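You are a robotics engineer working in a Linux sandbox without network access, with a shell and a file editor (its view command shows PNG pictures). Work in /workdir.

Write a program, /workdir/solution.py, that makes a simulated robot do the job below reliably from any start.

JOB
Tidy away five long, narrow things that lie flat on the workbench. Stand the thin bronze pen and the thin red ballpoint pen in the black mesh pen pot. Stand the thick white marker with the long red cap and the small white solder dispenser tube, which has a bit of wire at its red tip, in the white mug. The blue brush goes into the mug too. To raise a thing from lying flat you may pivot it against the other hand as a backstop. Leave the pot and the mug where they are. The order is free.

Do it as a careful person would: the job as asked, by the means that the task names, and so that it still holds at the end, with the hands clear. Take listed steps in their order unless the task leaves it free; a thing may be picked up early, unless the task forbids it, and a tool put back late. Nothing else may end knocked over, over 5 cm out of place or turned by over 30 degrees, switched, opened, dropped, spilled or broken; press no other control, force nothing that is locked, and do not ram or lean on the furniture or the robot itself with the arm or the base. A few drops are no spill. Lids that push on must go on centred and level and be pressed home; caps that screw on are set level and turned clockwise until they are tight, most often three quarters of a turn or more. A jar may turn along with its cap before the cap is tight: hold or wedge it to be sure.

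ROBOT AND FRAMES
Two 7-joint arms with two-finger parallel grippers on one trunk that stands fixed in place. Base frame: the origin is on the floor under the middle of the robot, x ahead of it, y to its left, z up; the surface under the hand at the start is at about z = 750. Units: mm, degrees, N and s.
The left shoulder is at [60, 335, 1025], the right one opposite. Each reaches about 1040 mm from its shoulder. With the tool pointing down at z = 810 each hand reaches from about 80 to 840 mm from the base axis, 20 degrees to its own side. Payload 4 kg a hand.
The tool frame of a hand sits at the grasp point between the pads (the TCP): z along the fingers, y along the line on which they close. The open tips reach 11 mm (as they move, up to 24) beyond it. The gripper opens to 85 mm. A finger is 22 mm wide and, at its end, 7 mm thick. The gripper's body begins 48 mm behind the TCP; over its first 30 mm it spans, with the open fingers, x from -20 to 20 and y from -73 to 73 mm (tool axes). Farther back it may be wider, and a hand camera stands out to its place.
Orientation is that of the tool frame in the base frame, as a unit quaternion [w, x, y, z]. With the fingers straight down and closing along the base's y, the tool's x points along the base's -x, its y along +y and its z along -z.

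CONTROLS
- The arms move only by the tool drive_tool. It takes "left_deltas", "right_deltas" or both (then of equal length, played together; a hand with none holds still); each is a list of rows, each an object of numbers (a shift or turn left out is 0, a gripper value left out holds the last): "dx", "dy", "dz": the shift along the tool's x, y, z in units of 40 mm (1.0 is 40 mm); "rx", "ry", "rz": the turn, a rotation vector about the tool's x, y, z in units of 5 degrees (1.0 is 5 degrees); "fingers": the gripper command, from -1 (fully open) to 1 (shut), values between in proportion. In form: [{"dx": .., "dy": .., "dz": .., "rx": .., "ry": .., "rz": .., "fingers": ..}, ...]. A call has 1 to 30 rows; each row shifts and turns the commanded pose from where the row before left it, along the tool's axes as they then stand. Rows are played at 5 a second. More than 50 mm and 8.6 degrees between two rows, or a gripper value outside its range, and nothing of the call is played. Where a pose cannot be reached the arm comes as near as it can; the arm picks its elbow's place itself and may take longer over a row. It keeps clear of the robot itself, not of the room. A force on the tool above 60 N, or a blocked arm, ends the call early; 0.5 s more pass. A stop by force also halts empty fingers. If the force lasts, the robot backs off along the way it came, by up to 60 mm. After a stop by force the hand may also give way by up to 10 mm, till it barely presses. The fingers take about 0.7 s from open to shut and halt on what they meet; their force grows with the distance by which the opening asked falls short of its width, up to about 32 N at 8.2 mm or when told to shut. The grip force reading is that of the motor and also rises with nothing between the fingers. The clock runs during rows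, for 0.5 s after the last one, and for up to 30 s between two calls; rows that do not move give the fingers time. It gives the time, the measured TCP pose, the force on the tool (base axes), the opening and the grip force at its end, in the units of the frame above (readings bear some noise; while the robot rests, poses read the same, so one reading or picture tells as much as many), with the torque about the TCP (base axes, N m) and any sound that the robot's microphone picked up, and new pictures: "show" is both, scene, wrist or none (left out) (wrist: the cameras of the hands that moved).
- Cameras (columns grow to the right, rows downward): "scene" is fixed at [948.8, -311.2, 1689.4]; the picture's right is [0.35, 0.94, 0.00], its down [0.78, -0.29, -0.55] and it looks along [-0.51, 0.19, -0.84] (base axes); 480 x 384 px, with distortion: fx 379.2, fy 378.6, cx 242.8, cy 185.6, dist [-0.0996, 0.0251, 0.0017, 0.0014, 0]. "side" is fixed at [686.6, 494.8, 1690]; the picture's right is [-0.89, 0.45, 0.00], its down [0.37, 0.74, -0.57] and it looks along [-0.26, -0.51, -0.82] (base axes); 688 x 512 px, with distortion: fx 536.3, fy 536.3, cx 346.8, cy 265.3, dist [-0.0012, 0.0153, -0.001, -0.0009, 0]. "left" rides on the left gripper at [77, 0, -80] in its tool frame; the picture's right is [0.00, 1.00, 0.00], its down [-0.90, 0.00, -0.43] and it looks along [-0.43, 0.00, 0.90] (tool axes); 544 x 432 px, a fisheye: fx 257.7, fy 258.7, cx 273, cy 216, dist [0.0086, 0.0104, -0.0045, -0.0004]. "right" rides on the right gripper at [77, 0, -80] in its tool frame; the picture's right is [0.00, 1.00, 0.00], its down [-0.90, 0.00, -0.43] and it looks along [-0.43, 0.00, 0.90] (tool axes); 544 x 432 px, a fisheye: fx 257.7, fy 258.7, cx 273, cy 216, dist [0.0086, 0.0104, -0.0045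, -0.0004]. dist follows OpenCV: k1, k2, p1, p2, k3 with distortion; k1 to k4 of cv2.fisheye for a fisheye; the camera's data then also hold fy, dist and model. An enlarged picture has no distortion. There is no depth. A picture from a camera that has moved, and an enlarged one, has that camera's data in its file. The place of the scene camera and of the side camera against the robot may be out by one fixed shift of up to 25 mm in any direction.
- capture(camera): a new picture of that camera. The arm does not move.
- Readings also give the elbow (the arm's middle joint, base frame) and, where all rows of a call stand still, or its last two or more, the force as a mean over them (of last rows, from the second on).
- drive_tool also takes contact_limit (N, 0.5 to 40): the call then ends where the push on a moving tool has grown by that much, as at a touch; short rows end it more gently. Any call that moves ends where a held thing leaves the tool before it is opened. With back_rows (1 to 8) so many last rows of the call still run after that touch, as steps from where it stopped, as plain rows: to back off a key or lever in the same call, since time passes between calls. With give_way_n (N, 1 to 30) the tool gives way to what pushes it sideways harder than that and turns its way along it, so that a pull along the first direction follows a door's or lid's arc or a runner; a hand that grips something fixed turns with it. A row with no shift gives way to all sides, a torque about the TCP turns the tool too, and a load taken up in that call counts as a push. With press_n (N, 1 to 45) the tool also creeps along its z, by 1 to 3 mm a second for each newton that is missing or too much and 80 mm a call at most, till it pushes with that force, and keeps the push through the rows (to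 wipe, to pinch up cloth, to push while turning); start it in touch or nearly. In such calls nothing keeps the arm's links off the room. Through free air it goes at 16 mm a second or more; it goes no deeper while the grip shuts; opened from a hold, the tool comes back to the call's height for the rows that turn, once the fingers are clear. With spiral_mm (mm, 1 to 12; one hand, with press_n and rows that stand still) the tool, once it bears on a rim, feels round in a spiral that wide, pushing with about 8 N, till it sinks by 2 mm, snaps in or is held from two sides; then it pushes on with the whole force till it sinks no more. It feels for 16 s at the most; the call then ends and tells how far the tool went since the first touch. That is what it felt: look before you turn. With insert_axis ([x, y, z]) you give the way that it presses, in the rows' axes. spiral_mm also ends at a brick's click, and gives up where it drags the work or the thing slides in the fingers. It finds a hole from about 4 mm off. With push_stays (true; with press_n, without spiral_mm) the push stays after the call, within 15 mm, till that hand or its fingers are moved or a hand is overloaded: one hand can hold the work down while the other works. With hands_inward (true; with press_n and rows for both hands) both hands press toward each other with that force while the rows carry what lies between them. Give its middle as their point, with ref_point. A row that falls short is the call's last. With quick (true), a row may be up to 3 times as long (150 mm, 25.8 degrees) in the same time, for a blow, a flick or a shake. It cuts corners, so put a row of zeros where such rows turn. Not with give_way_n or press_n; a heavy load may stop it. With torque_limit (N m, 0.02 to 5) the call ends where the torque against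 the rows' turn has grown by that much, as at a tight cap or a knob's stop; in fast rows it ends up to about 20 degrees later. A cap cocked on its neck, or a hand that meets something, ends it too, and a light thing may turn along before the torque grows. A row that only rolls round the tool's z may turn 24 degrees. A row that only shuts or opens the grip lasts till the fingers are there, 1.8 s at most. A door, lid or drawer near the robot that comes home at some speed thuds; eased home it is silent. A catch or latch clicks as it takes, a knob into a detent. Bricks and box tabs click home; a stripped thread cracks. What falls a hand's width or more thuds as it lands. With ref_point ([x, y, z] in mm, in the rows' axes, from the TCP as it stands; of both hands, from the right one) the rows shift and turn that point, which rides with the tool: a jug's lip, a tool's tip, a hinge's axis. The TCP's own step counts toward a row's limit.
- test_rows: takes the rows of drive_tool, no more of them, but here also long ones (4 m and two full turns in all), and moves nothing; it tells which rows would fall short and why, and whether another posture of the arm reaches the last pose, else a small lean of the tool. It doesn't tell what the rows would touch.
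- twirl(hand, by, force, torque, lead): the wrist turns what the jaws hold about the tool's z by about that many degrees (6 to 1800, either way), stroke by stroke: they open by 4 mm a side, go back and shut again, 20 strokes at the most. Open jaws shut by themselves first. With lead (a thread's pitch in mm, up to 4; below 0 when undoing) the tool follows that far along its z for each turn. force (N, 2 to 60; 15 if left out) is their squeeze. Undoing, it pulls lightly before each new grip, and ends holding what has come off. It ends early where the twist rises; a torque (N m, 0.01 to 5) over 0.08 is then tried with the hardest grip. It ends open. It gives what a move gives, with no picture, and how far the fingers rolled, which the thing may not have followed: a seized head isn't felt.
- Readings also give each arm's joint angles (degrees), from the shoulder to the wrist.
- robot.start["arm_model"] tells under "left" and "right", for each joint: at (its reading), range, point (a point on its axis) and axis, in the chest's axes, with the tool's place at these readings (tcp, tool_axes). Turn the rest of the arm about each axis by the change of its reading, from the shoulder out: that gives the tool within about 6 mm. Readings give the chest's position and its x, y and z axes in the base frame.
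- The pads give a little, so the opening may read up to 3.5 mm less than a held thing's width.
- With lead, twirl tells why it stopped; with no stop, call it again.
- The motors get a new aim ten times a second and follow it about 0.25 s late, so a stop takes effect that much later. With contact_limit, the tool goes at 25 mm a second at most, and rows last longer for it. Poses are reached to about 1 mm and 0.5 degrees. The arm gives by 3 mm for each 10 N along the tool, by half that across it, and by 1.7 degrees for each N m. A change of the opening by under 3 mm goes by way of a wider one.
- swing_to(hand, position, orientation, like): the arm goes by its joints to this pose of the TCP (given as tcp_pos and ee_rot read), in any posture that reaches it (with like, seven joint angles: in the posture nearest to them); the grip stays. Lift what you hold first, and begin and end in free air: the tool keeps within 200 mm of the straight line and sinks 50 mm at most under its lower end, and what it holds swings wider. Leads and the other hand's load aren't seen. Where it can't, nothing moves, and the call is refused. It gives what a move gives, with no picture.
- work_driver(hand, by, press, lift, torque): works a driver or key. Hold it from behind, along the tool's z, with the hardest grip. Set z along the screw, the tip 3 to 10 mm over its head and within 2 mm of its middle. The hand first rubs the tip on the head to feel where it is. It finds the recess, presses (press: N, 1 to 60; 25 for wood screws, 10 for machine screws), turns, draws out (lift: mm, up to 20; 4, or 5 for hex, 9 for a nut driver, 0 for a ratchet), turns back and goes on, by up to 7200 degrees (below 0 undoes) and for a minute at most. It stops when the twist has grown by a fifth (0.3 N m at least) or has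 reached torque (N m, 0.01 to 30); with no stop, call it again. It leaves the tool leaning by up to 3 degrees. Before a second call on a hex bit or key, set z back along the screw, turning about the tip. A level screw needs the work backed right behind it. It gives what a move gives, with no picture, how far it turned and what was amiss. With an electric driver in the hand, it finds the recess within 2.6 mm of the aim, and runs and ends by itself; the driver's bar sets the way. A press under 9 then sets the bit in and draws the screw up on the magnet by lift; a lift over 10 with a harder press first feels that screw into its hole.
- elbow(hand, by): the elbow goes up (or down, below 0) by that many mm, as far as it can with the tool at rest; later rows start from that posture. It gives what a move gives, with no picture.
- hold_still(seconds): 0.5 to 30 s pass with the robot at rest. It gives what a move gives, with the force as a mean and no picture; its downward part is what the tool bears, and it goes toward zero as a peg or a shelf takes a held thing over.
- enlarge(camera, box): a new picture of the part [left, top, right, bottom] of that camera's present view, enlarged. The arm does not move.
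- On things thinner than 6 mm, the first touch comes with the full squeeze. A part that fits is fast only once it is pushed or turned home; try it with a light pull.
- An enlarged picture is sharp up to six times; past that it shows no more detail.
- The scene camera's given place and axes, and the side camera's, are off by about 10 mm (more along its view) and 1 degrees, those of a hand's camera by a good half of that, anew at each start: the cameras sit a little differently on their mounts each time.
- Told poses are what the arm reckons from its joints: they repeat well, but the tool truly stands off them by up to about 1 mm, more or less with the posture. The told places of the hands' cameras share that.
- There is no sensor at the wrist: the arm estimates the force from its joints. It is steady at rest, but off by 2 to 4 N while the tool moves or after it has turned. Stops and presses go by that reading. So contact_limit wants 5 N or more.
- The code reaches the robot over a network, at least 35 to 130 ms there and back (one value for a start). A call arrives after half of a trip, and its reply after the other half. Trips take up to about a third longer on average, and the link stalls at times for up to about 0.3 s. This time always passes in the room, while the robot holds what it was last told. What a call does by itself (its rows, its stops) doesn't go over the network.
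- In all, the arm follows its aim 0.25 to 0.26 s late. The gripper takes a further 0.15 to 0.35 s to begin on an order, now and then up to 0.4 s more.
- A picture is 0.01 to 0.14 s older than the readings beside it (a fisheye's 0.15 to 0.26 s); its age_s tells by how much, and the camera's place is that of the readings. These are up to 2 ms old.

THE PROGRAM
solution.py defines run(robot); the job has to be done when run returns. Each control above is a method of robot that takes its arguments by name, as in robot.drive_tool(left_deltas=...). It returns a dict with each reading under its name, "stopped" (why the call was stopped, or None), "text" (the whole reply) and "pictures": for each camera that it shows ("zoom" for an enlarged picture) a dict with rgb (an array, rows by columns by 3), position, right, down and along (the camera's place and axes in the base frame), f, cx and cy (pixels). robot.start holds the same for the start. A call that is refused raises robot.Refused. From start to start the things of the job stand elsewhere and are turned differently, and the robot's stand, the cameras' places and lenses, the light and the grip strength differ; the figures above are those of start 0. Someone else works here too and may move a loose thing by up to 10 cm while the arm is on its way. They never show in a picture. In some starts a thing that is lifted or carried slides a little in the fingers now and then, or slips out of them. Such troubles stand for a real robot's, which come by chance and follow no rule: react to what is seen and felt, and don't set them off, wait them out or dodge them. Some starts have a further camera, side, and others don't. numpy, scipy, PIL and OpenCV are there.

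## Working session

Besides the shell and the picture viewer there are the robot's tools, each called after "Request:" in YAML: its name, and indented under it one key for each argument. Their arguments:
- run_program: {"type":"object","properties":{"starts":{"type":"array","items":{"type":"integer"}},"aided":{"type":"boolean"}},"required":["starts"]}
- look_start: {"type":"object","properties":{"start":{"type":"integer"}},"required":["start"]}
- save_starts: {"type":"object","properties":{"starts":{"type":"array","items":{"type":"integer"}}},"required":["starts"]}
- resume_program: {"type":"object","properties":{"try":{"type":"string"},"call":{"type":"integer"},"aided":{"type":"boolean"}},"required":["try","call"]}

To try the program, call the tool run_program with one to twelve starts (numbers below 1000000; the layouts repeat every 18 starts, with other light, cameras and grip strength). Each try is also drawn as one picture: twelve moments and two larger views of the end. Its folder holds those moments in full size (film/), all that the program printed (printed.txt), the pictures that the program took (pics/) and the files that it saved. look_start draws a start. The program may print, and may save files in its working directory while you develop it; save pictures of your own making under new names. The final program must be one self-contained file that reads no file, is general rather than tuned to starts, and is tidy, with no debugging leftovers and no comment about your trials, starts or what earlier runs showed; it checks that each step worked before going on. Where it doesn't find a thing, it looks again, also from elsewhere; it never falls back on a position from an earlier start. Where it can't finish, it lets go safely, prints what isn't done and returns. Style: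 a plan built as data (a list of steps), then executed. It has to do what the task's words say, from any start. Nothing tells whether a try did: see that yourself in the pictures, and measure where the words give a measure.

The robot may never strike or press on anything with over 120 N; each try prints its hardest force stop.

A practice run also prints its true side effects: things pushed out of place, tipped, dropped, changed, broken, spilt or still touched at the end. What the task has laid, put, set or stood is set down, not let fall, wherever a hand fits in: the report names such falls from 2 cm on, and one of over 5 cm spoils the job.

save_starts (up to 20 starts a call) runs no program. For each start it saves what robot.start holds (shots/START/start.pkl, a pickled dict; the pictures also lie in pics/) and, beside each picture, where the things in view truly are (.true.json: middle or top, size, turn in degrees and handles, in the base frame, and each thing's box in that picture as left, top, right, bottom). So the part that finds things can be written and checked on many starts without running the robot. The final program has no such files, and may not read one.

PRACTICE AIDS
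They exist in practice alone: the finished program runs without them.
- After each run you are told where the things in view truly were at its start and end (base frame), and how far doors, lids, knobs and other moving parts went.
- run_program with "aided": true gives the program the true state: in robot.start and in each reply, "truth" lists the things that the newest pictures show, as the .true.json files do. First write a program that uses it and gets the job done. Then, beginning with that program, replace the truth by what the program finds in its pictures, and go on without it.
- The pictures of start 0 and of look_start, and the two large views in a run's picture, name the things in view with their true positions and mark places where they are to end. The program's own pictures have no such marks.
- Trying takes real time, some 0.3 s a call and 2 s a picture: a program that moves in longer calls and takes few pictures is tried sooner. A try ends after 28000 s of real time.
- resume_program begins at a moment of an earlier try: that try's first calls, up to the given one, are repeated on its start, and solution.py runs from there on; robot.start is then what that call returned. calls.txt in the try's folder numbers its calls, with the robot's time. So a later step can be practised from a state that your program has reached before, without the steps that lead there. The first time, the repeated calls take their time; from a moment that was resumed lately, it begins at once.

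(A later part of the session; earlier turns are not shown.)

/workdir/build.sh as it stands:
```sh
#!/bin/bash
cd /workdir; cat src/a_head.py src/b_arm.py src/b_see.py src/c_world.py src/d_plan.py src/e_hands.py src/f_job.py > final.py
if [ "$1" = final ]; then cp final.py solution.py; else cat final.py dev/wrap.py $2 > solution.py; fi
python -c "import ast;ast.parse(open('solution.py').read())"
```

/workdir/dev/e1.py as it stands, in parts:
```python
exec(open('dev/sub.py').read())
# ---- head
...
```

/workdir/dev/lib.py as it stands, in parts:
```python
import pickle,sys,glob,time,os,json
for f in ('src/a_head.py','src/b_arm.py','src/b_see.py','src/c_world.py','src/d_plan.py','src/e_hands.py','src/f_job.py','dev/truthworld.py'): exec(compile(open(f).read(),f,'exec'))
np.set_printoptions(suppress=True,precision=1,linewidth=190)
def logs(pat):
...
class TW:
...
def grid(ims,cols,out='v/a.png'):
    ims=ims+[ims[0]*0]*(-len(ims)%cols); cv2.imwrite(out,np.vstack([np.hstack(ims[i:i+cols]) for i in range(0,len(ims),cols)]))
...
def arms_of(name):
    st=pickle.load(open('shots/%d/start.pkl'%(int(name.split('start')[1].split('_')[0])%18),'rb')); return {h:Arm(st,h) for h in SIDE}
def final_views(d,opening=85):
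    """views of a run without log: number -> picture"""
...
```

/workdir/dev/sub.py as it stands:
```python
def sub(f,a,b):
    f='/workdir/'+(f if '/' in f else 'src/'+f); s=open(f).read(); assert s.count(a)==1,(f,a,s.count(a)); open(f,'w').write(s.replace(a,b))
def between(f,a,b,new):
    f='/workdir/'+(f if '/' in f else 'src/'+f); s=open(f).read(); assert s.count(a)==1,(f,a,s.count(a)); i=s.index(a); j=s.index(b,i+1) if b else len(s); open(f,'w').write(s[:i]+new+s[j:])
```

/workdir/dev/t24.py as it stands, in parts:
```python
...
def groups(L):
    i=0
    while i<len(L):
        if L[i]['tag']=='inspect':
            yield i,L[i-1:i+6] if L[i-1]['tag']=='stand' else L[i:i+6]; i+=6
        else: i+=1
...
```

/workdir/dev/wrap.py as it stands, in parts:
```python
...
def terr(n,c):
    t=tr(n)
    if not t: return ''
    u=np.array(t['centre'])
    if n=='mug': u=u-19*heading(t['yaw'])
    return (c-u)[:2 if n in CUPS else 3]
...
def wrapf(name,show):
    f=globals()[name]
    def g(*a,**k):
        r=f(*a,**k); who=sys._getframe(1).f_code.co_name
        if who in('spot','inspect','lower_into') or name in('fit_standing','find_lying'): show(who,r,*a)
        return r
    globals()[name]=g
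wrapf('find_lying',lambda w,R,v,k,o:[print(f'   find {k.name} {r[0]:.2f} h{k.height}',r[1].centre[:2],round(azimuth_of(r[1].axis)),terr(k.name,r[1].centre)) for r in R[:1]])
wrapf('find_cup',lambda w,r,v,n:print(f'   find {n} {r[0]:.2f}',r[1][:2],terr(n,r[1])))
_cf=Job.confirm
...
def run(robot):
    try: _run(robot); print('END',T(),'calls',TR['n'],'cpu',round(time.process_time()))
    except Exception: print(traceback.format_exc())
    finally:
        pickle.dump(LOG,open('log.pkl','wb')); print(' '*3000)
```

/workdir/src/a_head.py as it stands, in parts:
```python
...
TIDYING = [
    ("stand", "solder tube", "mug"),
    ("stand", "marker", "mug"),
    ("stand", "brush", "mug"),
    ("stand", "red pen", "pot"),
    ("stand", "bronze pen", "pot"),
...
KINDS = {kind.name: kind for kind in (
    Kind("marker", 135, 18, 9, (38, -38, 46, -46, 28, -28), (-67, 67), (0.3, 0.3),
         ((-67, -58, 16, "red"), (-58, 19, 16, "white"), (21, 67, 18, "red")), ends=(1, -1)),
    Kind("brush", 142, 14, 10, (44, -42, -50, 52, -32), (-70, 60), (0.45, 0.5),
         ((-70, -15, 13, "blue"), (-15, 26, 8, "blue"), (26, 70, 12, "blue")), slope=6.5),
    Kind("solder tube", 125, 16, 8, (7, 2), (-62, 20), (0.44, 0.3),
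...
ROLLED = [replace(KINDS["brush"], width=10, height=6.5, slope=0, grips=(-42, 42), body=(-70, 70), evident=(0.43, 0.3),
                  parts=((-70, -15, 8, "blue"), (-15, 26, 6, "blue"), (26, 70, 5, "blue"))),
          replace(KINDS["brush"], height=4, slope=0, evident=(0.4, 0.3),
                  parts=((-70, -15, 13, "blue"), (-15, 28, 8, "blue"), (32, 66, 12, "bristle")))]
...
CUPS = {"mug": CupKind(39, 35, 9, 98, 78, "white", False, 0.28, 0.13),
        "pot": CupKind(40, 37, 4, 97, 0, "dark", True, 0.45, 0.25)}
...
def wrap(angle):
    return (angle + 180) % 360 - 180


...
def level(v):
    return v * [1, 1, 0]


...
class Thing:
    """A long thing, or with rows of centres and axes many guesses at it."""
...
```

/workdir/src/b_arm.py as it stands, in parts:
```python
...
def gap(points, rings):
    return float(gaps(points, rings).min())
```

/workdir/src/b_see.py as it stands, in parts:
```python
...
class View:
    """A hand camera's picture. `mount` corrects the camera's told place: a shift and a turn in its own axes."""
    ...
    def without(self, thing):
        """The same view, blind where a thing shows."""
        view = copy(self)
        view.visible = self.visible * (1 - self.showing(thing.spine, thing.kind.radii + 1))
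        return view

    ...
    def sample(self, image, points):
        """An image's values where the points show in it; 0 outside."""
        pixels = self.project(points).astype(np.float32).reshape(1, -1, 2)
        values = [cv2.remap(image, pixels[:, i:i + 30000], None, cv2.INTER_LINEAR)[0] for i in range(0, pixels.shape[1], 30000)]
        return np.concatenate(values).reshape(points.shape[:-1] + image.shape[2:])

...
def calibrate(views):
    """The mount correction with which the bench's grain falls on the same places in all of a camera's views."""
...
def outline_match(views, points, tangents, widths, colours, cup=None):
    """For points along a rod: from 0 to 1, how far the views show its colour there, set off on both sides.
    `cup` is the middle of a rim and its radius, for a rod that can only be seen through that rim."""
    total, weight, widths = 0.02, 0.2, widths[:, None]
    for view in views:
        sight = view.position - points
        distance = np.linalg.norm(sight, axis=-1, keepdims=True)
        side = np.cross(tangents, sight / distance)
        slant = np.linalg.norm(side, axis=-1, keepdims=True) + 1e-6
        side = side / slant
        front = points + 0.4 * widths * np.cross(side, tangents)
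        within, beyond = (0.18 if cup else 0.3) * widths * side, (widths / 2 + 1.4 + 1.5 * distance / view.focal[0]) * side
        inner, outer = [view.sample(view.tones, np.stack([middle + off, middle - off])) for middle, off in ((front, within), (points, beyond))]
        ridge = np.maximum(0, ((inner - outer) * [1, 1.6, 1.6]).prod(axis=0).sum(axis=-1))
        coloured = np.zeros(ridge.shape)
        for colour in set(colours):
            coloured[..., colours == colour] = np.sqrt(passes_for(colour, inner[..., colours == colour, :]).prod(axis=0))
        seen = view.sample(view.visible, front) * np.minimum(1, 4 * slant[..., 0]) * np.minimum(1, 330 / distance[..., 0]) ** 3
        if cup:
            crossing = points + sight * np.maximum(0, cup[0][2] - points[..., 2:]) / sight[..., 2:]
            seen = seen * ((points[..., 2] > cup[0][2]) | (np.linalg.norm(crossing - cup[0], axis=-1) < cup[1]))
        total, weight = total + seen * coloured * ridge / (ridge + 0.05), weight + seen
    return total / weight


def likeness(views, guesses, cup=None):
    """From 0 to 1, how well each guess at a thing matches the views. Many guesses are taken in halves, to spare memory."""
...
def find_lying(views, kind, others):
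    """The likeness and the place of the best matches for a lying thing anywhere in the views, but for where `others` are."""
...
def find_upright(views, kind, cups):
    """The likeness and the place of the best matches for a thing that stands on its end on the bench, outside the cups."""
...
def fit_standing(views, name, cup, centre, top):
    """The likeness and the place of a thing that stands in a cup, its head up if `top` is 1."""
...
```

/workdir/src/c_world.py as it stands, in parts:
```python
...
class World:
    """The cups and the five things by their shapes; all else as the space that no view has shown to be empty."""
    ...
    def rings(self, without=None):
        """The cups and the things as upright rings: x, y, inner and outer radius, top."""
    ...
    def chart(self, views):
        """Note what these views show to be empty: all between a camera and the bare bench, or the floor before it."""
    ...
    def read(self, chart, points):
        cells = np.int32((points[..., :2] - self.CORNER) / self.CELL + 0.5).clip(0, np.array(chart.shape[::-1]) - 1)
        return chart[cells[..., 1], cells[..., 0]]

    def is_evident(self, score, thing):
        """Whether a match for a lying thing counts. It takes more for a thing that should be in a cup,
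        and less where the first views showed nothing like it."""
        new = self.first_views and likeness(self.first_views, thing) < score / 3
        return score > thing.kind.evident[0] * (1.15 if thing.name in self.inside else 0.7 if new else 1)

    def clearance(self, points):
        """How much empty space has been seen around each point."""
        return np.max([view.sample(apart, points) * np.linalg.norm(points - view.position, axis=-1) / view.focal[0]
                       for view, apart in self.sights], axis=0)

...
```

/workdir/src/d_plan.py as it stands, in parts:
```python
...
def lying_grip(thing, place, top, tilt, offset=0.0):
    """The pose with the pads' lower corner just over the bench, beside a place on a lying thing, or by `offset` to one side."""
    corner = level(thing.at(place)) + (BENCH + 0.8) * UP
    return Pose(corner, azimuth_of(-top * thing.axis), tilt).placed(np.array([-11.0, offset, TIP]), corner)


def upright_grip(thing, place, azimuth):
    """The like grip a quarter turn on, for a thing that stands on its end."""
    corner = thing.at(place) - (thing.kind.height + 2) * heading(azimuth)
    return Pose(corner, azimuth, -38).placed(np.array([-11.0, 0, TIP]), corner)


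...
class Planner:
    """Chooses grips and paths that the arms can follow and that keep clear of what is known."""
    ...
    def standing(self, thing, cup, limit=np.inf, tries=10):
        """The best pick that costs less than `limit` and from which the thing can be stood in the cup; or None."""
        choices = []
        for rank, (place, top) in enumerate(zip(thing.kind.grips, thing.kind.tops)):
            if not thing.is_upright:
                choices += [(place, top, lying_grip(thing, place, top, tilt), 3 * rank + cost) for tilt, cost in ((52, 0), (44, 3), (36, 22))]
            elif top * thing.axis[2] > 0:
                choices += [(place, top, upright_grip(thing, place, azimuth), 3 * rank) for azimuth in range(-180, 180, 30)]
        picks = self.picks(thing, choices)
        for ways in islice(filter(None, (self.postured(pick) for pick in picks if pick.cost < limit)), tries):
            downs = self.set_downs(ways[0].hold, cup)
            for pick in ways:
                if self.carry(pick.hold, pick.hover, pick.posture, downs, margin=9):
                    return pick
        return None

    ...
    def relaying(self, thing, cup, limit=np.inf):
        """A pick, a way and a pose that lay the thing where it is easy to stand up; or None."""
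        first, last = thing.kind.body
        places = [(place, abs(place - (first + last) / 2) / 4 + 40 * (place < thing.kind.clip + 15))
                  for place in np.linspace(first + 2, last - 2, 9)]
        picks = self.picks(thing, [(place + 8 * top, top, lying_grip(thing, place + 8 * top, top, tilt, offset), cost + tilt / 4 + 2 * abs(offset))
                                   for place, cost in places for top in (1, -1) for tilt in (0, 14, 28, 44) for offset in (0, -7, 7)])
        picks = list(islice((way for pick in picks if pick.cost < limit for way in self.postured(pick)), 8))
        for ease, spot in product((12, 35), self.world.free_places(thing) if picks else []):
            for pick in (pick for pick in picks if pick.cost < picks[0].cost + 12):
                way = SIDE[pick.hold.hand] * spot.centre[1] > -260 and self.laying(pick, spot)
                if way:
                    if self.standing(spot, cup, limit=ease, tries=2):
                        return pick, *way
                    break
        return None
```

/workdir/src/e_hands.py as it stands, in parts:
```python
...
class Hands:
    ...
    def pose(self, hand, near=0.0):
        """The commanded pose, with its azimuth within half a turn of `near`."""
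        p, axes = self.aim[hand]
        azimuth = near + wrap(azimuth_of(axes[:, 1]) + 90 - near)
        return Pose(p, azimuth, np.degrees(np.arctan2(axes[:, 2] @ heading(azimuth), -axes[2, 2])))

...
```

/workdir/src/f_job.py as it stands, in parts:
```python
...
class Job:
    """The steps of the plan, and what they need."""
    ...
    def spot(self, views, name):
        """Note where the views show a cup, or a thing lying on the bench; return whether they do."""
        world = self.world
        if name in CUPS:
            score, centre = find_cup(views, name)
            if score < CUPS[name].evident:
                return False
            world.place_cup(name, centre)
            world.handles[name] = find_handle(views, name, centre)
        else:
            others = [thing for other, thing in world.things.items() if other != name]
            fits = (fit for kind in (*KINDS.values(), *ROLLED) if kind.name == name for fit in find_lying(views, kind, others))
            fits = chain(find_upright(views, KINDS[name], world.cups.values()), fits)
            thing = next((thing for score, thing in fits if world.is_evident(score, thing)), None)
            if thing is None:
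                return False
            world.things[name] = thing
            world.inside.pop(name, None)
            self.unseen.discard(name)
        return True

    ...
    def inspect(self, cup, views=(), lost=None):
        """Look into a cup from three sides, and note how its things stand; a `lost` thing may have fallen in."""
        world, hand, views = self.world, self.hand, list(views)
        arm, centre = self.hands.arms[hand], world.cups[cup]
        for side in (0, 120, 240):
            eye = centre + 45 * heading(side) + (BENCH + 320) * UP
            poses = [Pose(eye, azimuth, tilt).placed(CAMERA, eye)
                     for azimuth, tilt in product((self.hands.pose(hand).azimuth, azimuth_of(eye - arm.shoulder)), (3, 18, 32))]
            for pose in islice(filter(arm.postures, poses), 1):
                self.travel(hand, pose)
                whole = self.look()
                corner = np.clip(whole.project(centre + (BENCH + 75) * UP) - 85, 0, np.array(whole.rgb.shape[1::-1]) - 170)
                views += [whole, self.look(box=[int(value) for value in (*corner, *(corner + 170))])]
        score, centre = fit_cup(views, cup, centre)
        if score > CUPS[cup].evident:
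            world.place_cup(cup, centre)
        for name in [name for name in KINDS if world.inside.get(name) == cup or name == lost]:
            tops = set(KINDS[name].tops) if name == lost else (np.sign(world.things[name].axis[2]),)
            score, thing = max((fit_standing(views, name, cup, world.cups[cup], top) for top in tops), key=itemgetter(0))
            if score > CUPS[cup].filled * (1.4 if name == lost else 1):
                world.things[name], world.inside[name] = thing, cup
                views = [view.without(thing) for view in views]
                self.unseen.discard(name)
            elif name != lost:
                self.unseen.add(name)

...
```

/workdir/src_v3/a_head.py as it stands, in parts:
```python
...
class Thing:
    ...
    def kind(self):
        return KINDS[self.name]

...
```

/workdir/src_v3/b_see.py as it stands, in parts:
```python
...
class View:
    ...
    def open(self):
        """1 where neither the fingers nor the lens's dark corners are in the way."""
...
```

```bash
cd /workdir; cat > dev/e2.py <<'E'
exec(open('dev/sub.py').read())
between('f_job.py','            fits = (fit for kind in (*KINDS','            if thing is None','''            usual = [*find_lying(views, KINDS[name], others), *find_upright(views, KINDS[name], world.cups.values())]
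            rolled = (fit for kind in ROLLED if kind.name == name for fit in find_lying(views, kind, others))
            fits = chain(sorted(usual, key=itemgetter(0), reverse=True), rolled)
            thing = next((thing for score, thing in fits if world.is_evident(score, thing)), None)
''')
sub('f_job.py','or a thing lying on the bench','or a thing on the bench')
E
python dev/e2.py; cat > dev/t53.py <<'E'
exec(open('dev/lib.py').read())
for name,L in logs(sys.argv[1]):
    T=[j for j,e in enumerate(L) if e['tag']=='tour']; groups=[]
    for j in T:
        if groups and groups[-1][-1]==j-1: groups[-1].append(j)
        else: groups.append([j])
    cups=[e for e in L if e['tag']!='tour'][0]['cups']
    for g in groups[1:][-2:]:
        V=[L[j]['view'] for j in g[:7]]; tw=TW(sum((L[j]['truth'] for j in g[:7]),[])); out=[]
        for n in('solder tube','marker'):
            s,t=max(find_upright(V,KINDS[n],cups.values()),key=itemgetter(0))
            near=[k for k,u in tw.things.items() if gap(t.spine,np.array([(*p[:2],-1e3,1,2000) for p in u.spine]))<25]+[c for c in cups if np.linalg.norm(level(t.centre-cups[c]))<75]
            out.append(f'{n[:6]} {s:.2f} {t.centre[:2].round()} {near}')
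        print(name[4:],len(L[g[0]]['inside']),*out,flush=True)
E
export OMP_NUM_THREADS=1; timeout 570 python dev/t53.py 'runs/01[012]*' > /tmp/a.txt & timeout 570 python dev/t53.py 'runs/01[34]*' > /tmp/b.txt; wait; cat /tmp/a.txt /tmp/b.txt
```

```text
start4 4 solder 0.21 [ 491. -366.] [] marker 0.16 [ 478. -437.] []
start4 4 solder 0.21 [ 491. -367.] [] marker 0.16 [ 415. -335.] []
start11 0 solder 0.19 [ 532. -332.] [] marker 0.18 [ 491. -360.] []
start13 0 solder 0.21 [ 465. -359.] [] marker 0.15 [ 515. -435.] []
start14 0 solder 0.19 [ 493. -365.] [] marker 0.20 [ 425. -398.] []
start17 5 solder 0.23 [ 466. -411.] [] marker 0.18 [ 606. -369.] []
start2 3 solder 0.22 [ 582. -290.] [] marker 0.24 [ 507. -109.] ['mug']
start2 4 solder 0.21 [ 582. -291.] [] marker 0.24 [ 506. -108.] ['mug']
start6 3 solder 0.20 [ 444. -198.] [] marker 0.25 [ 416. -136.] ['mug']
start6 4 solder 0.21 [ 444. -197.] [] marker 0.24 [ 416. -136.] ['mug']
start8 1 solder 0.23 [ 467. -361.] [] marker 0.19 [ 474. -157.] ['mug']
start8 1 solder 0.23 [ 466. -363.] [] marker 0.19 [ 475. -157.] ['mug']
start12 1 solder 0.22 [ 581. -365.] [] marker 0.19 [ 611. -211.] []
start12 2 solder 0.20 [ 671. -327.] [] marker 0.17 [ 517. -361.] []
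start20 1 solder 0.21 [ 465. -362.] [] marker 0.17 [ 447. -399.] []
start20 4 solder 0.19 [ 465. -361.] [] marker 0.16 [ 447. -399.] []
start21 3 solder 0.21 [ 491. -372.] [] marker 0.23 [ 364. -198.] ['mug']
start36 0 solder 0.21 [ 491. -370.] [] marker 0.21 [ 417. -398.] []
start37 4 solder 0.19 [ 465. -411.] [] marker 0.16 [ 445. -448.] []
start39 3 solder 0.21 [ 491. -370.] [] marker 0.16 [ 422. -276.] []
start39 4 solder 0.22 [ 491. -370.] [] marker 0.15 [ 424. -329.] []
start43 2 solder 0.22 [ 516. -559.] [] marker 0.17 [ 423. -327.] []
start43 4 solder 0.23 [ 516. -559.] [] marker 0.17 [ 424. -331.] []
```

```bash
cd /workdir; cat > dev/e3.py <<'E'
exec(open('dev/sub.py').read())
between('c_world.py','        """Whether a match for a lying thing counts.','    def clearance','''        """Whether a match for a thing on the bench counts. Lying, it takes more for a thing that should be in a cup,
        and less where the first views showed nothing like it."""
        if thing.is_upright:
            return score > 0.32
        new = self.first_views and likeness(self.first_views, thing) < score / 3
        return score > thing.kind.evident[0] * (1.15 if thing.name in self.inside else 0.7 if new else 1)

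''')
sub('f_job.py','for name in [name for name in KINDS if world.inside.get(name) == cup or name == lost]:','for name in [name for name in KINDS if world.inside.get(name) == cup] + [lost] * bool(lost):')
E
python dev/e3.py; cat > dev/t54.py <<'E'
exec(open('dev/lib.py').read())
HOME={n:c for _,n,c in TIDYING}
def test(tag,W,cup,centre,present):
    out=[]
    for n in KINDS:
        if n in present:
            s,t=max((fit_standing(W,n,cup,centre,top) for top in present[n]),key=itemgetter(0)); out.append(f'[{n[:6]} {s:.2f}]')
            if s>CUPS[cup].filled: W=[v.without(t) for v in W]
    for n in KINDS:
        if HOME[n]==cup and n not in present:
            out.append(n[:6]+' '+'/'.join(f'{fit_standing(W,n,cup,centre,top)[0]:.2f}' for top in sorted(set(KINDS[n].tops))))
    print(tag,cup,*out,flush=True)
if sys.argv[2:]:
    P=final_views('runs/016_start103'); N=sorted(P)
    M={'right':calibrate([View(P[n],np.zeros(6)) for n in N[:3]]),'left':calibrate([View(P[n],np.zeros(6)) for n in N[3:7]])}
    V=lambda a,b:[View(P[n],M[P[n]['cam']]) for n in N if a<=n<=b]; c=np.array([472.8,-167.6,0])
    test('103',V(195,204),'mug',c,{}); test('103',V(293,303),'mug',c,{'marker':(1,)}); test('103',V(335,344),'mug',c,{'marker':(1,),'brush':(1,-1)})
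for name,L in logs(sys.argv[1]):
    Z=[j for j,e in enumerate(L) if e['tag']=='inspect' and 'dist' not in e['pic']]
    for j in Z[2::3][:5]:
        e=L[j]; cup=min(e['cups'],key=lambda c:np.linalg.norm(level(e['cups'][c]-e['pic']['position'])))
        present={n:(np.sign(e['things'][n][1][2]),) for n,c in e['inside'].items() if c==cup}
        if len(present)<(3 if cup=='mug' else 2): test(name[4:],[x['view'] for x in L[j-5:j+1]],cup,e['cups'][cup],present)
    for e in L: e['view']=None
E
export OMP_NUM_THREADS=1; timeout 570 python dev/t54.py 'runs/011*' 1 > /tmp/a.txt & timeout 570 python dev/t54.py 'runs/014*' > /tmp/b.txt; wait; cat /tmp/a.txt /tmp/b.txt
```

```text
103 mug marker 0.00/0.00 brush 0.04/0.04 solder 0.00
103 mug [marker 0.25] brush 0.08/0.08 solder 0.12
103 mug [marker 0.27] [brush 0.50] solder 0.19
start11 mug [solder 0.43] marker 0.03/0.02 brush 0.05/0.06
start11 mug [marker 0.35] [solder 0.41] brush 0.06/0.05
start11 pot [red pe 0.61] bronze 0.13/0.13
start13 mug [solder 0.38] marker 0.03/0.03 brush 0.07/0.06
start13 mug [marker 0.26] [solder 0.44] brush 0.07/0.07
start13 pot [red pe 0.69] bronze 0.13/0.13
start14 mug [solder 0.41] marker 0.04/0.04 brush 0.11/0.11
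start14 mug [marker 0.41] [solder 0.39] brush 0.14/0.14
start14 pot [red pe 0.71] bronze 0.16/0.16
start16 mug [solder 0.45] marker 0.02/0.02 brush 0.04/0.04
start16 mug [marker 0.20] [solder 0.48] brush 0.05/0.05
start16 pot [red pe 0.64] bronze 0.13/0.13
start17 mug [solder 0.46] marker 0.07/0.04 brush 0.05/0.04
start17 mug [marker 0.37] [solder 0.50] brush 0.05/0.05
start17 pot [red pe 0.63] bronze 0.17/0.17
start19 mug [solder 0.47] marker 0.02/0.02 brush 0.14/0.14
start19 mug [marker 0.35] [solder 0.42] brush 0.14/0.14
start19 pot [red pe 0.66] bronze 0.09/0.09
start36 mug [solder 0.44] marker 0.03/0.03 brush 0.06/0.05
start36 mug [marker 0.29] [solder 0.39] brush 0.04/0.04
start36 pot [red pe 0.55] bronze 0.15/0.15
start37 mug [solder 0.52] marker 0.03/0.02 brush 0.14/0.13
start37 mug [marker 0.50] [solder 0.48] brush 0.19/0.19
start37 pot [red pe 0.65] bronze 0.07/0.07
start39 mug [solder 0.51] marker 0.03/0.03 brush 0.06/0.06
start39 mug [marker 0.27] [solder 0.39] brush 0.06/0.06
start39 pot red pe 0.34 bronze 0.07/0.07
start42 mug [solder 0.50] marker 0.02/0.02 brush 0.06/0.06
start42 mug [marker 0.50] [solder 0.22] brush 0.06/0.06
start42 pot [red pe 0.63] bronze 0.09/0.09
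start43 mug [solder 0.40] marker 0.03/0.04 brush 0.10/0.10
start43 mug [marker 0.40] [solder 0.35] brush 0.15/0.16
start43 pot [red pe 0.65] bronze 0.09/0.09
start44 mug [solder 0.48] marker 0.02/0.02 brush 0.08/0.07
start44 mug [marker 0.33] [solder 0.47] brush 0.08/0.07
start44 pot [red pe 0.52] bronze 0.12/0.12
```

```bash
cd /workdir; grep -v "^ *$" runs/014_start39/printed.txt | grep -n -A22 "TAKE red pen" | cut -c1-150 | tail -50; cat runs/01[1-4]*/printed.txt | grep "      in " | awk '{n=$2; if ($3 ~ /^[a-z]/) {s=$4} else {s=$3}; print n, s}' | sort | awk '{a[$1]=a[$1]" "$2; c[$1]++} END {for (k in a) print k, c[k], substr(a[k],1,200)}'
```

```text
54:[429] call 210 TAKE red pen left place -17 off 0 top -1 tilt 52 az -90 cost 9
55-   confirm 0.75 by 1.4 [ 0.7 -1.   0. ]
56-   confirm 0.71 by 0.2 [ 0.9 -1.   0. ]
57-   grip 12.2 z 774.5
58-   held 0.78 slide 0 turn 0.0 open 12.2 [ 1.  -0.5 -0.9]
59-   lower_into pot 0.79 [-2.8  1.5] [-0.7  0.8]
60-   down az -135 lean 0 foot [  9.   8. 755.] lane 20.0 hand 10.3
61-   STOP [490] call 232 rows 30 row 24 (left hand): the held thing left the tool; the commanded pose i F [0.3, 1.2, -2.5] [1.5, -2.5, -0.4]
62-Trying again: the red pen is not in the fingers
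63-   find mug 0.41 [ 386.2 -155.8] [0.6 1.7]
64-   find pot 0.66 [400.9  22.6] [ 1.9 -0.4]
65-   find red pen 0.27 h5 [ 466.4 -417.9] 2 [  64.4 -436.9  -58. ]
66-   find bronze pen 0.57 h5 [ 667.1 -428.8] 47 [4.1 1.2 0. ]
67-   find red pen 0.26 h5 [ 460.7 -405.6] -1 [  58.7 -424.6  -58. ]
68-   inspect pot 0.66 [-2.5 -0.9] [-0.6 -1.3]
69-      in red pen 0.33 lean 26 [-7.2 15.8  5.9]
70-      in red pen 0.65 lean 33 [ 0.3 -1.   1.3]
71-[644] call 300 TAKE bronze pen right place -8 off 0 top -1 tilt 0 az 47 cost 3
72-   confirm 0.62 by 1.2 [3.5 0.6 0. ]
73-   confirm 0.40 by 0.5 [3.7 1.  0. ]
74-   grip 10.2 z 775.2
75-[695] LAY [ 717.  -422.   775.2] 90
76-[700] call 319 TAKE bronze pen right place 32 off 0 top 1 tilt 52 az -90 cost 12
bronze 34  0.38 0.41 0.44 0.50 0.50 0.51 0.54 0.54 0.54 0.54 0.55 0.56 0.56 0.58 0.58 0.60 0.63 0.63 0.64 0.66 0.66 0.69 0.69 0.69 0.69 0.70 0.70 0.70 0.70 0.72 0.72 0.72 0.73 0.77
solder 71  0.23 0.26 0.26 0.27 0.28 0.29 0.29 0.30 0.32 0.32 0.32 0.32 0.33 0.34 0.35 0.36 0.38 0.38 0.38 0.38 0.39 0.39 0.39 0.40 0.40 0.40 0.41 0.41 0.41 0.41 0.41 0.41 0.42 0.42 0.42 0.42 0.43 0.43 0.43 0.44
red 52  0.33 0.42 0.42 0.43 0.44 0.46 0.46 0.47 0.48 0.49 0.52 0.53 0.53 0.53 0.54 0.54 0.55 0.55 0.55 0.56 0.56 0.57 0.57 0.57 0.57 0.58 0.59 0.59 0.59 0.59 0.60 0.61 0.61 0.61 0.62 0.62 0.63 0.63 0.63 0.64
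marker 58  0.00 0.00 0.00 0.00 0.04 0.04 0.20 0.22 0.23 0.24 0.24 0.25 0.25 0.26 0.26 0.27 0.27 0.28 0.29 0.29 0.30 0.30 0.31 0.31 0.31 0.32 0.32 0.33 0.33 0.33 0.33 0.33 0.34 0.35 0.35 0.36 0.36 0.36 0.37 0.38
brush 41  0.05 0.05 0.07 0.07 0.10 0.10 0.10 0.11 0.11 0.11 0.12 0.15 0.15 0.17 0.20 0.20 0.23 0.24 0.24 0.26 0.27 0.33 0.39 0.45 0.46 0.47 0.47 0.47 0.47 0.48 0.52 0.55 0.55 0.60 0.63 0.67 0.68 0.68 0.70 0.70
```

```bash
cd /workdir; cat > dev/e4.py <<'E'
exec(open('dev/sub.py').read())
sub('f_job.py','CUPS[cup].filled * (1.4 if name == lost else 1)','CUPS[cup].filled + 0.11 * (name == lost)')
sub('dev/wrap.py',"wrapf('find_cup'","_fu=find_upright\ndef find_upright(v,k,c):\n    R=list(_fu(v,k,c))\n    for r in R: print(f'   upright {k.name} {r[0]:.2f}',r[1].centre[:2],terr(k.name,r[1].centre))\n    return R\nwrapf('find_cup'")
sub('dev/wrap.py',"'cpu',round(time.process_time()))","'cpu',round(time.process_time()),'MB',__import__('resource').getrusage(0).ru_maxrss//1024)")
E
python dev/e4.py; cat > dev/t55.py <<'E'
exec(open('dev/lib.py').read())
P=final_views('runs/016_start103'); N=sorted(P)
M={'right':calibrate([View(P[n],np.zeros(6)) for n in N[:3]]),'left':calibrate([View(P[n],np.zeros(6)) for n in N[3:7]])}
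W=[View(P[n],M[P[n]['cam']]) for n in N if 140<=n<=165]
J=Job.__new__(Job); w=J.world=World(); J.unseen=set()
for n in [*CUPS,*KINDS]: print(n,J.spot(W,n),w.things[n].centre if n in w.things else '')
w.chart(W); PL=Planner(arms_of('start103'),w)
t=time.time(); p=PL.standing(w.things['solder tube'],'mug'); print(time.time()-t,p.pose,p.cost,p.hold.hand,p.hold.thing.centre,p.hold.thing.axis,p.hold.upright_tilt,p.posture)
rng=np.random.default_rng(0); T=w.things['solder tube']
for i in range(40):
    c=np.array([rng.uniform(w.edge+20,700),rng.uniform(-300,450),812.5]); t=Thing(T.kind,c,T.axis); w.things['solder tube']=t
    if w.read(w.wood,c)<12 or gap(t.spine,w.rings(without='solder tube'))<10: continue
    t0=time.time(); p=PL.standing(t,'mug'); print(c[:2].round(),p and (p.hold.hand,p.pose.azimuth,round(p.cost)),round(time.time()-t0),end=' | ')
E
export OMP_NUM_THREADS=1; timeout 570 python dev/t55.py; ./build.sh dev
```

```text
mug True 
pot True 
marker True [381.3 320.8 759. ]
brush True [563.2 432.6 760. ]
solder tube True [434.5 199.7 812.5]
red pen True [393.2  45.  755. ]
bronze pen True [ 717.1 -427.5  755. ]
0.8013381958007812 Pose(p=array([422.6, 192.9, 832. ]), azimuth=-150, tilt=-38) 0.0 left [ 1.2  0.  23.8] [-0.6  0.  -0.8] -38.0 [ 10.   23.8 -50.8 125.6  68.1  63.6  45.1]
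[635. 385.] ('left', -180, 0) 1 | [562. 247.] ('left', -180, 0) 1 | [540. 401.] ('left', -180, 0) 1 | [ 636. -298.] ('right', -180, 9) 1 | [ 650. -275.] ('right', -180, 23) 1 | [ 360. -207.] ('right', 90, 0) 1 | [585. 185.] ('left', -180, 0) 2 | [565. -12.] ('right', -90, 0) 1 | [590. 188.] ('left', -180, 0) 1 | [591.  -8.] ('right', -90, 0) 0 | [397. 241.] ('left', -120, 0) 1 | [520. 367.] ('left', -180, 0) 1 | [677. -32.] ('right', -120, 0) 0 | [487. 368.] ('left', -150, 0) 1 | [430. 167.] ('left', -150, 0) 1 | [508. 297.] ('left', -150, 0) 1 | [382. 135.] ('left', -150, 0) 1 | [455. 204.] ('left', -150, 0) 1 | [420. 407.] ('left', -120, 0) 1 | [570. 395.] ('left', -180, 0) 1 | [504. 416.] ('left', -180, 0) 1 | [567. 446.] ('left', -180, 0) 0 | [682.  45.] ('left', -120, 3) 1 | 
```

Request:
resume_program:
  try: "016_start103"
  call: 112
  aided: true

```text
start 103: the program ran to its end; ended at 812 s after 293 calls; force stops 0; side effects: none; picture: runs/017_start103/film.png
truly, at the start (base frame, mm): bronze pen middle [713.0, -430.0, 755.0], turned -43.0 degrees; pen pot middle [534.0, 55.0, 799.0], turned -89.0 degrees; pen middle [391.0, 45.0, 755.0], turned -28.0 degrees; antistatic brush middle [563.0, 433.0, 756.0], turned -8.0 degrees; mug middle [473.0, -149.0, 799.0], turned 86.0 degrees; marker pen middle [383.0, 320.0, 759.0], turned -31.0 degrees; solder wire dispenser middle [498.0, 140.0, 758.0], turned -90.0 degrees; leather desk pad middle [524.0, -138.0, 751.0], turned -179.0 degrees; cartridge fuse middle [645.0, 100.0, 753.0], turned -11.0 degrees; black test probe middle [460.0, -267.0, 756.0], turned -85.0 degrees; blue hook-up wire middle [513.0, -284.0, 782.0]; red test probe middle [431.0, -280.0, 756.0],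 turned -87.0 degrees; red hook-up wire middle [518.0, -286.0, 784.0]; black hook-up wire middle [520.0, -287.0, 781.0]
truly, at the end (base frame, mm): bronze pen middle [539.0, 53.0, 809.0], turned 126.0 degrees; pen pot middle [536.0, 54.0, 799.0], turned -89.0 degrees; pen middle [519.0, 40.0, 822.0], turned -145.0 degrees; antistatic brush middle [472.0, -181.0, 820.0], turned 119.0 degrees; mug middle [473.0, -149.0, 799.0], turned 86.0 degrees; marker pen middle [455.0, -179.0, 827.0], turned 120.0 degrees; solder wire dispenser middle [493.0, -162.0, 819.0], turned -86.0 degrees; probe needle seven middle [417.0, -491.0, 789.0], slid to -0.0 (shut 0.0, open 12.0); probe needle six middle [433.0, -495.0, 790.0], slid to -0.0 (shut 0.0, open 12.0); red test lead middle [402.0, -626.0, 759.0]; probe needle five middle [441.0, -494.0, 789.0], slid to -0.0 (shut 0.0, open 12.0); probe needle three middle [470.0, -506.0, 790.0], slid to 0.0 (shut 0.0, open 4.0); needle post seven middle [431.0, -454.0, 787.0], turned to 0.0 degrees (shut 0.0, open 25.0); test lead clip middle [486.0, -515.0, 797.0], turned 176.0 degrees; needle post six middle [445.0, -455.0, 787.0], turned to 0.0 degrees (shut 0.0, open 25.0); probe needle two middle [488.0, -506.0, 790.0], slid to 0.0 (shut 0.0, open 4.0)
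truly, parts that move: needle post one turns from 0 (shut) to 9 (open) degrees: 0 at the start, 0 to 0 on the way, 0 at the end; ribbon cable turns from 0 (shut) to 80 (open) degrees: 0.1 at the start, 0.1 to 0.2 on the way, 0.2 at the end; ribbon cable turns from 0 (shut) to 80 (open) degrees: -0.1 at the start, -0.1 to -0.1 on the way, -0.1 at the end; ribbon cable turns from 0 (shut) to 80 (open) degrees: -0.2 at the start, -0.2 to -0.2 on the way, -0.2 at the end; ribbon cable turns from 0 (shut) to 80 (open) degrees: -0 at the start, -0 to -0 on the way, -0 at the end; ribbon cable turns from 0 (shut) to 80 (open) degrees: 0 at the start, 0 to 0 on the way, 0 at the end; ribbon cable turns from 0 (shut) to 80 (open) degrees: 0 at the start, 0 to 0 on the way, 0 at the end; needle post seven turns from 0 (shut) to 25 (open) degrees: 0 at the start, 0 to 0 on the way, 0 at the end
```

```bash
cd /workdir; grep -v "^ *$" runs/017_start103/printed.txt | cut -c1-150 | head -48; grep -v "^ *$" runs/017_start103/printed.txt | tail -7; cat > dev/t56.py <<'E'
exec(open('dev/lib.py').read())
name,L=next(logs(sys.argv[1]))
E=[e for e in L if e['name']=='solder tube' and e['tag'] in('confirm','lower_into')][:4]
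grid([e['pic']['rgb'][...,::-1].copy() for e in E],2)
E
python dev/t56.py 'runs/017*'
```

```text
   find mug 0.58 [ 472.5 -167.6] [0.8 0.3]
   find pot 0.68 [534.5  54.9] [ 0.5 -0.1]
   find marker 0.66 h9 [382.3 321.9] -31 [-0.7  1.9  0. ]
   upright marker 0.15 [ 518.4 -435.5] [ 135.4 -755.5   58.5]
   upright marker 0.14 [ 446.7 -420.2] [  63.7 -740.2   58.5]
   find brush 0.69 h10 [559.1 434. ] -8 [-3.9  1.   4. ]
   find solder tube 0.39 h8 [ 754.8 -246.6] -86 [ 319.8 -445.6  -54. ]
   upright solder tube 0.43 [435.  200.3] [-0.   1.3  0.5]
   find red pen 0.70 h5 [393.8  45.2] -28 [2.8 0.2 0. ]
   find bronze pen 0.61 h5 [ 716.9 -427.2] 47 [3.9 2.8 0. ]
[306] call 32 TAKE solder tube left place 7 top 1 tilt -38 az -150 cost 0
   confirm 0.67 by 0.8 [0.6 0.7 0.5]
   confirm 0.66 by 0.2 [0.6 0.9 0.5]
   grip 16.0 z 832.0
   held 0.66 slide 0 turn 0.0 open 15.6 [ 1.5 -0.  -0.9]
   lower_into mug 0.62 [-0.9  0.9] [-0.1  1.3]
   down az -150 lean 14 foot [ -9.  -8. 760.] lane 15.3 hand 3.1
   inspect mug 0.83 [0.3 0.2] [0.2 1.4]
      in solder tube 0.50 lean 23 [ 2.   2.8 -0.3]
[389] call 70 TAKE marker left place 38 top 1 tilt 52 az 149 cost 0
   confirm 0.69 by 1.1 [0.1 2.1 0. ]
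   confirm 0.68 by 0.0 [0.1 2.1 0. ]
   grip 20.1 z 774.5
   held 0.90 slide 0 turn -0.7 open 20.1 [-0.6 -0.2 -1.2]
   lower_into mug 0.49 [0.6 0.5] [0.8 1.9]
   down az 45 lean -1 foot [-18. -15. 760.] lane 3.6 hand 10.4
   inspect mug 0.74 [-0.8 -0.7] [0.  1.3]
      in marker 0.30 lean 3 [0.3 0.7 1.4]
      in solder tube 0.42 lean 18 [-0.5 -0.5  0.3]
[450] call 108 TAKE brush left place -42 top -1 tilt 44 az -8 cost 6
   confirm 0.78 by 1.0 [-3.2  0.3  4. ]
   confirm 0.78 by 0.3 [-3.5  0.   4. ]
   grip 13.6 z 776.0
   held 0.92 slide 1 turn -0.8 open 13.6 [1.5 3.6 2.5]
   lower_into mug 0.44 [0.2 0.6] [0.2 1.8]
   down az 75 lean -1 foot [-17.  13. 759.] lane 5.9 hand 7.5
   inspect mug 0.71 [ 0.  -0.7] [0.2 1.2]
      in marker 0.31 lean 5 [0.5 0.1 0.3]
      in brush 0.54 lean 33 [ 2.9  2.5 -0.3]
      in solder tube 0.44 lean 4 [6.7 4.4 3.4]
[528] call 149 TAKE red pen left place 6 top 1 tilt 0 az 152 cost 0
   confirm 0.75 by 0.4 [2.8 0.6 0. ]
   confirm 0.75 by 0.3 [2.8 0.6 0. ]
   grip 9.5 z 775.2
[573] LAY [415.   95.  775.2] 270
[578] call 167 TAKE red pen left place 36 top 1 tilt 52 az -90 cost 0
   confirm 0.75 by 1.9 [-1.2  1.1  0. ]
   confirm 0.78 by 0.9 [-1.7  1.5  0. ]
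      in bronze pen 0.72 lean 34 [ 2.4 -2.4 -0.2]
Done: the marker stands in the mug.
Done: the brush stands in the mug.
Done: the solder tube stands in the mug.
Done: the red pen stands in the pot.
Done: the bronze pen stands in the pot.
END [812] calls 293 cpu 138 MB 313
```

View /workdir/v/a.png

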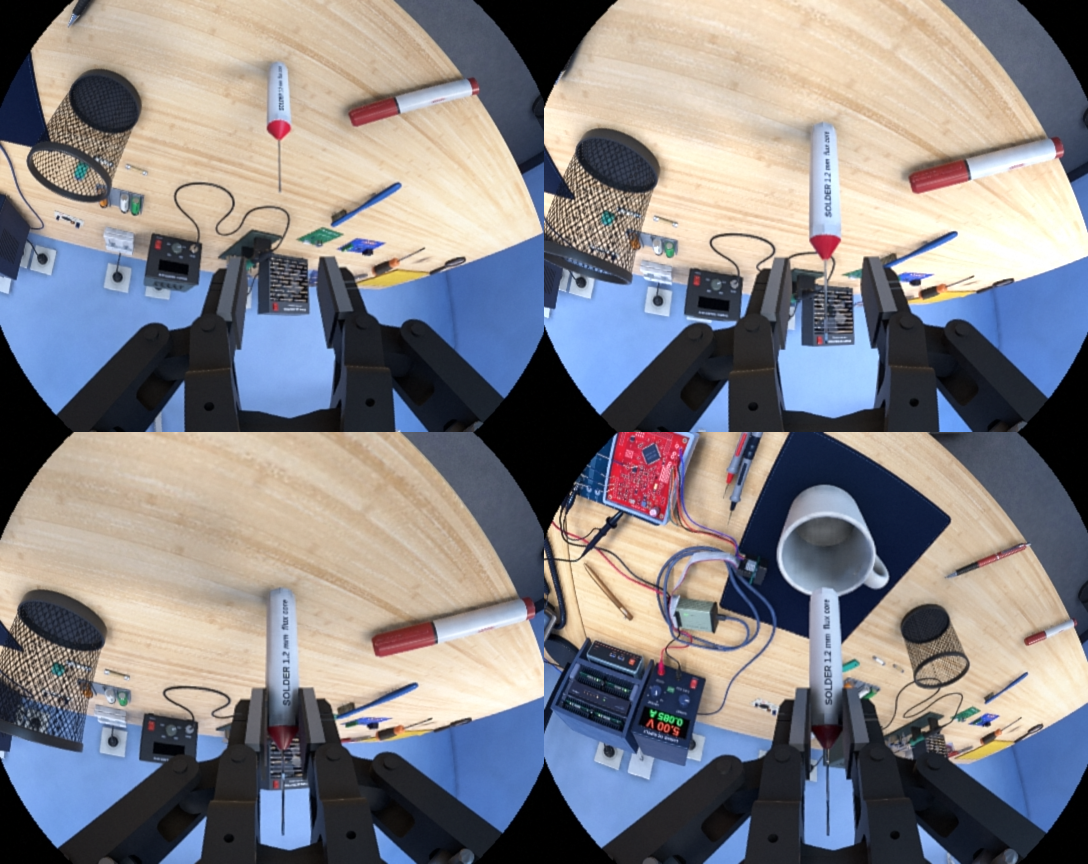

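```bash
cd /workdir; export OMP_NUM_THREADS=1; (timeout 1500 python dev/t34.py 'runs/01[012]*' 1 > /tmp/a.txt & timeout 1500 python dev/t34.py 'runs/01[34]*' 1 > /tmp/b.txt; wait; cat /tmp/a.txt /tmp/b.txt | cut -c1-220)
```

```text
start4 386 False marke 0.00/0.59 brush 0.00/0.94@[ 364. -414.] solde 0.00/1.10@[ 386. -125.] red p 0.00/0.80 bronz 0.70/0.71 brush 0.00/0.94@[ 365. -410.] brush 0.00/0.64
start11 38 [531. 322.] marke 0.67/0.56 brush 0.67/0.86@[ 416. -402.] solde 0.69/0.79 red p 0.61/0.81 bronz 0.58/0.79 brush 0.55/0.87@[ 409. -406.] brush 0.32/0.55
start13 40 [563. 433.] marke 0.63/0.63 brush 0.55/0.60 solde 0.63/0.71 red p 0.70/0.69 bronz 0.60/0.84 brush 0.55/0.61 brush 0.28/0.55
start14 44 [427. 376.] marke 0.58/0.58 brush 0.48/0.81 solde 0.65/0.78 red p 0.56/0.82 bronz 0.61/0.71 brush 0.62/0.76 brush 0.27/0.70
start17 303 False marke 0.00/0.82 brush 0.00/0.68 solde 0.00/0.60 red p 0.00/0.76 bronz 0.00/0.75 brush 0.00/0.71 brush 0.00/0.58
start2 581 [498.  74.] marke 0.00/0.68 brush 0.00/0.74 solde 0.00/0.64 red p 0.00/0.73 bronz 0.00/0.76 brush 0.49/0.83 brush 0.00/0.83
start6 546 [407. -45.] marke 0.00/0.71 brush 0.00/0.79 solde 0.00/0.87@[ 753. -246.] red p 0.00/0.78 bronz 0.00/0.77 brush 0.34/0.78 brush 0.00/0.66
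start8 250 [538. 454.] marke 0.00/0.79 brush 0.42/0.81 solde 0.00/0.68 red p 0.71/0.78 bronz 0.54/1.16@[705. 216.] brush 0.49/0.99@[ 410. -402.] brush 0.22/0.67
start12 485 False marke 0.00/0.64 brush 0.00/0.69 solde 0.57/0.65 red p 0.00/0.72 bronz 0.00/0.79 brush 0.00/0.61 brush 0.00/0.53
start20 288 False marke 0.00/0.54 brush 0.00/0.84 solde 0.00/0.63 red p 0.00/0.90@[545.  87.] bronz 0.59/0.78 brush 0.00/0.96@[ 407. -402.] brush 0.00/0.63
start21 174 False marke 0.00/1.34@[ 381. -184.] brush 0.00/0.89@[ 204. -319.] solde 0.00/1.21@[ 385. -175.] red p 0.00/0.79 bronz 0.55/0.67 brush 0.00/0.90@[ 210. -312.] brush 0.00/0.75
start36 68 [360. 183.] marke 0.63/0.60 brush 0.79/0.66 solde 0.71/0.65 red p 0.61/0.83 bronz 0.54/0.65 brush 0.57/0.75 brush 0.34/0.70
start37 248 False marke 0.00/0.80 brush 0.00/0.73 solde 0.00/0.65 red p 0.00/0.94@[475.   5.] bronz 0.59/0.65 brush 0.00/0.71 brush 0.00/0.67
start39 344 False marke 0.00/1.06@[ 372. -172.] brush 0.00/1.26@[ 374. -205.] solde 0.00/0.84 red p 0.00/0.98@[403.   8.] bronz 0.61/0.64 brush 0.00/1.17@[ 373. -205.] brush 0.00/0.97@[ 360. -223.]
start43 260 False marke 0.00/0.61 brush 0.00/1.12@[ 365. -400.] solde 0.00/0.65 red p 0.00/0.85 bronz 0.62/0.59 brush 0.00/1.18@[ 365. -405.] brush 0.00/0.81
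```

```bash
cd /workdir; cat > dev/e6.py <<'E'
exec(open('dev/sub.py').read())
between('b_see.py','        inner, outer = [view.sample(view.tones, np.stack','        ridge = np','''        inner = view.sample(view.tones, np.stack([front + within, front - within]))
        outer = view.sample(view.tones, np.stack([points + beyond, points - beyond]))
''')
sub('d_plan.py','3 * rank + cost) for tilt, cost in ((52, 0)','3 * rank + cost)\n                            for tilt, cost in ((52, 0)')
between('d_plan.py','        picks = self.picks(thing, [(place + 8 * top','        picks = list(islice(','''        choices = [(place + 8 * top, top, lying_grip(thing, place + 8 * top, top, tilt, offset), cost + tilt / 4 + 2 * abs(offset))
                   for (place, cost), top, tilt, offset in product(places, (1, -1), (0, 14, 28, 44), (0, -7, 7))]
        picks = self.picks(thing, choices)
''')
sub('d_plan.py','The like grip a quarter turn on, for a thing that stands on its end.','The same grip after a quarter turn, for a thing that stands on its end.')
sub('f_job.py','''        for name in [name for name in KINDS if world.inside.get(name) == cup] + [lost] * bool(lost):''','''        for name in [name for name in KINDS if world.inside.get(name) == cup] + ([lost] if lost else []):''')
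E
python dev/e6.py; ./build.sh final; awk 'length>140' solution.py | wc -l; rm -rf src_v5; cp -r src src_v5; md5sum solution.py; python - <<'E'
import ast,re
s=open('/workdir/solution.py').read(); t=ast.parse(s)
names=[n.name for n in ast.walk(t) if isinstance(n,(ast.FunctionDef,ast.ClassDef))]+[a.asname or a.name for n in ast.walk(t) if isinstance(n,(ast.Import,ast.ImportFrom)) for a in n.names]
print([n for n in names if len(re.findall(r'\b'+n+r'\b',s))<2])
E
export OMP_NUM_THREADS=1; timeout 300 python dev/t50.py | tail -9
```

```text
0
2f2ca98d21f50bd0e3294cf6c543b865  solution.py
['run']
chart                kept      8 peak     47 t 1.8
standing             kept      0 peak      1 t 1.7
relaying             kept      0 peak      4 t 19.2
[(432, 544, 3), (544, 544, 3), (432, 544, 3), (544, 544, 3), (432, 544, 3), (544, 544, 3)]
fit_cup              kept     25 peak     43 t 0.6
fit_standing         kept      0 peak     12 t 4.8
fit_standing         kept      0 peak     10 t 5.1
fit_standing         kept      0 peak     14 t 6.0
max 258
```

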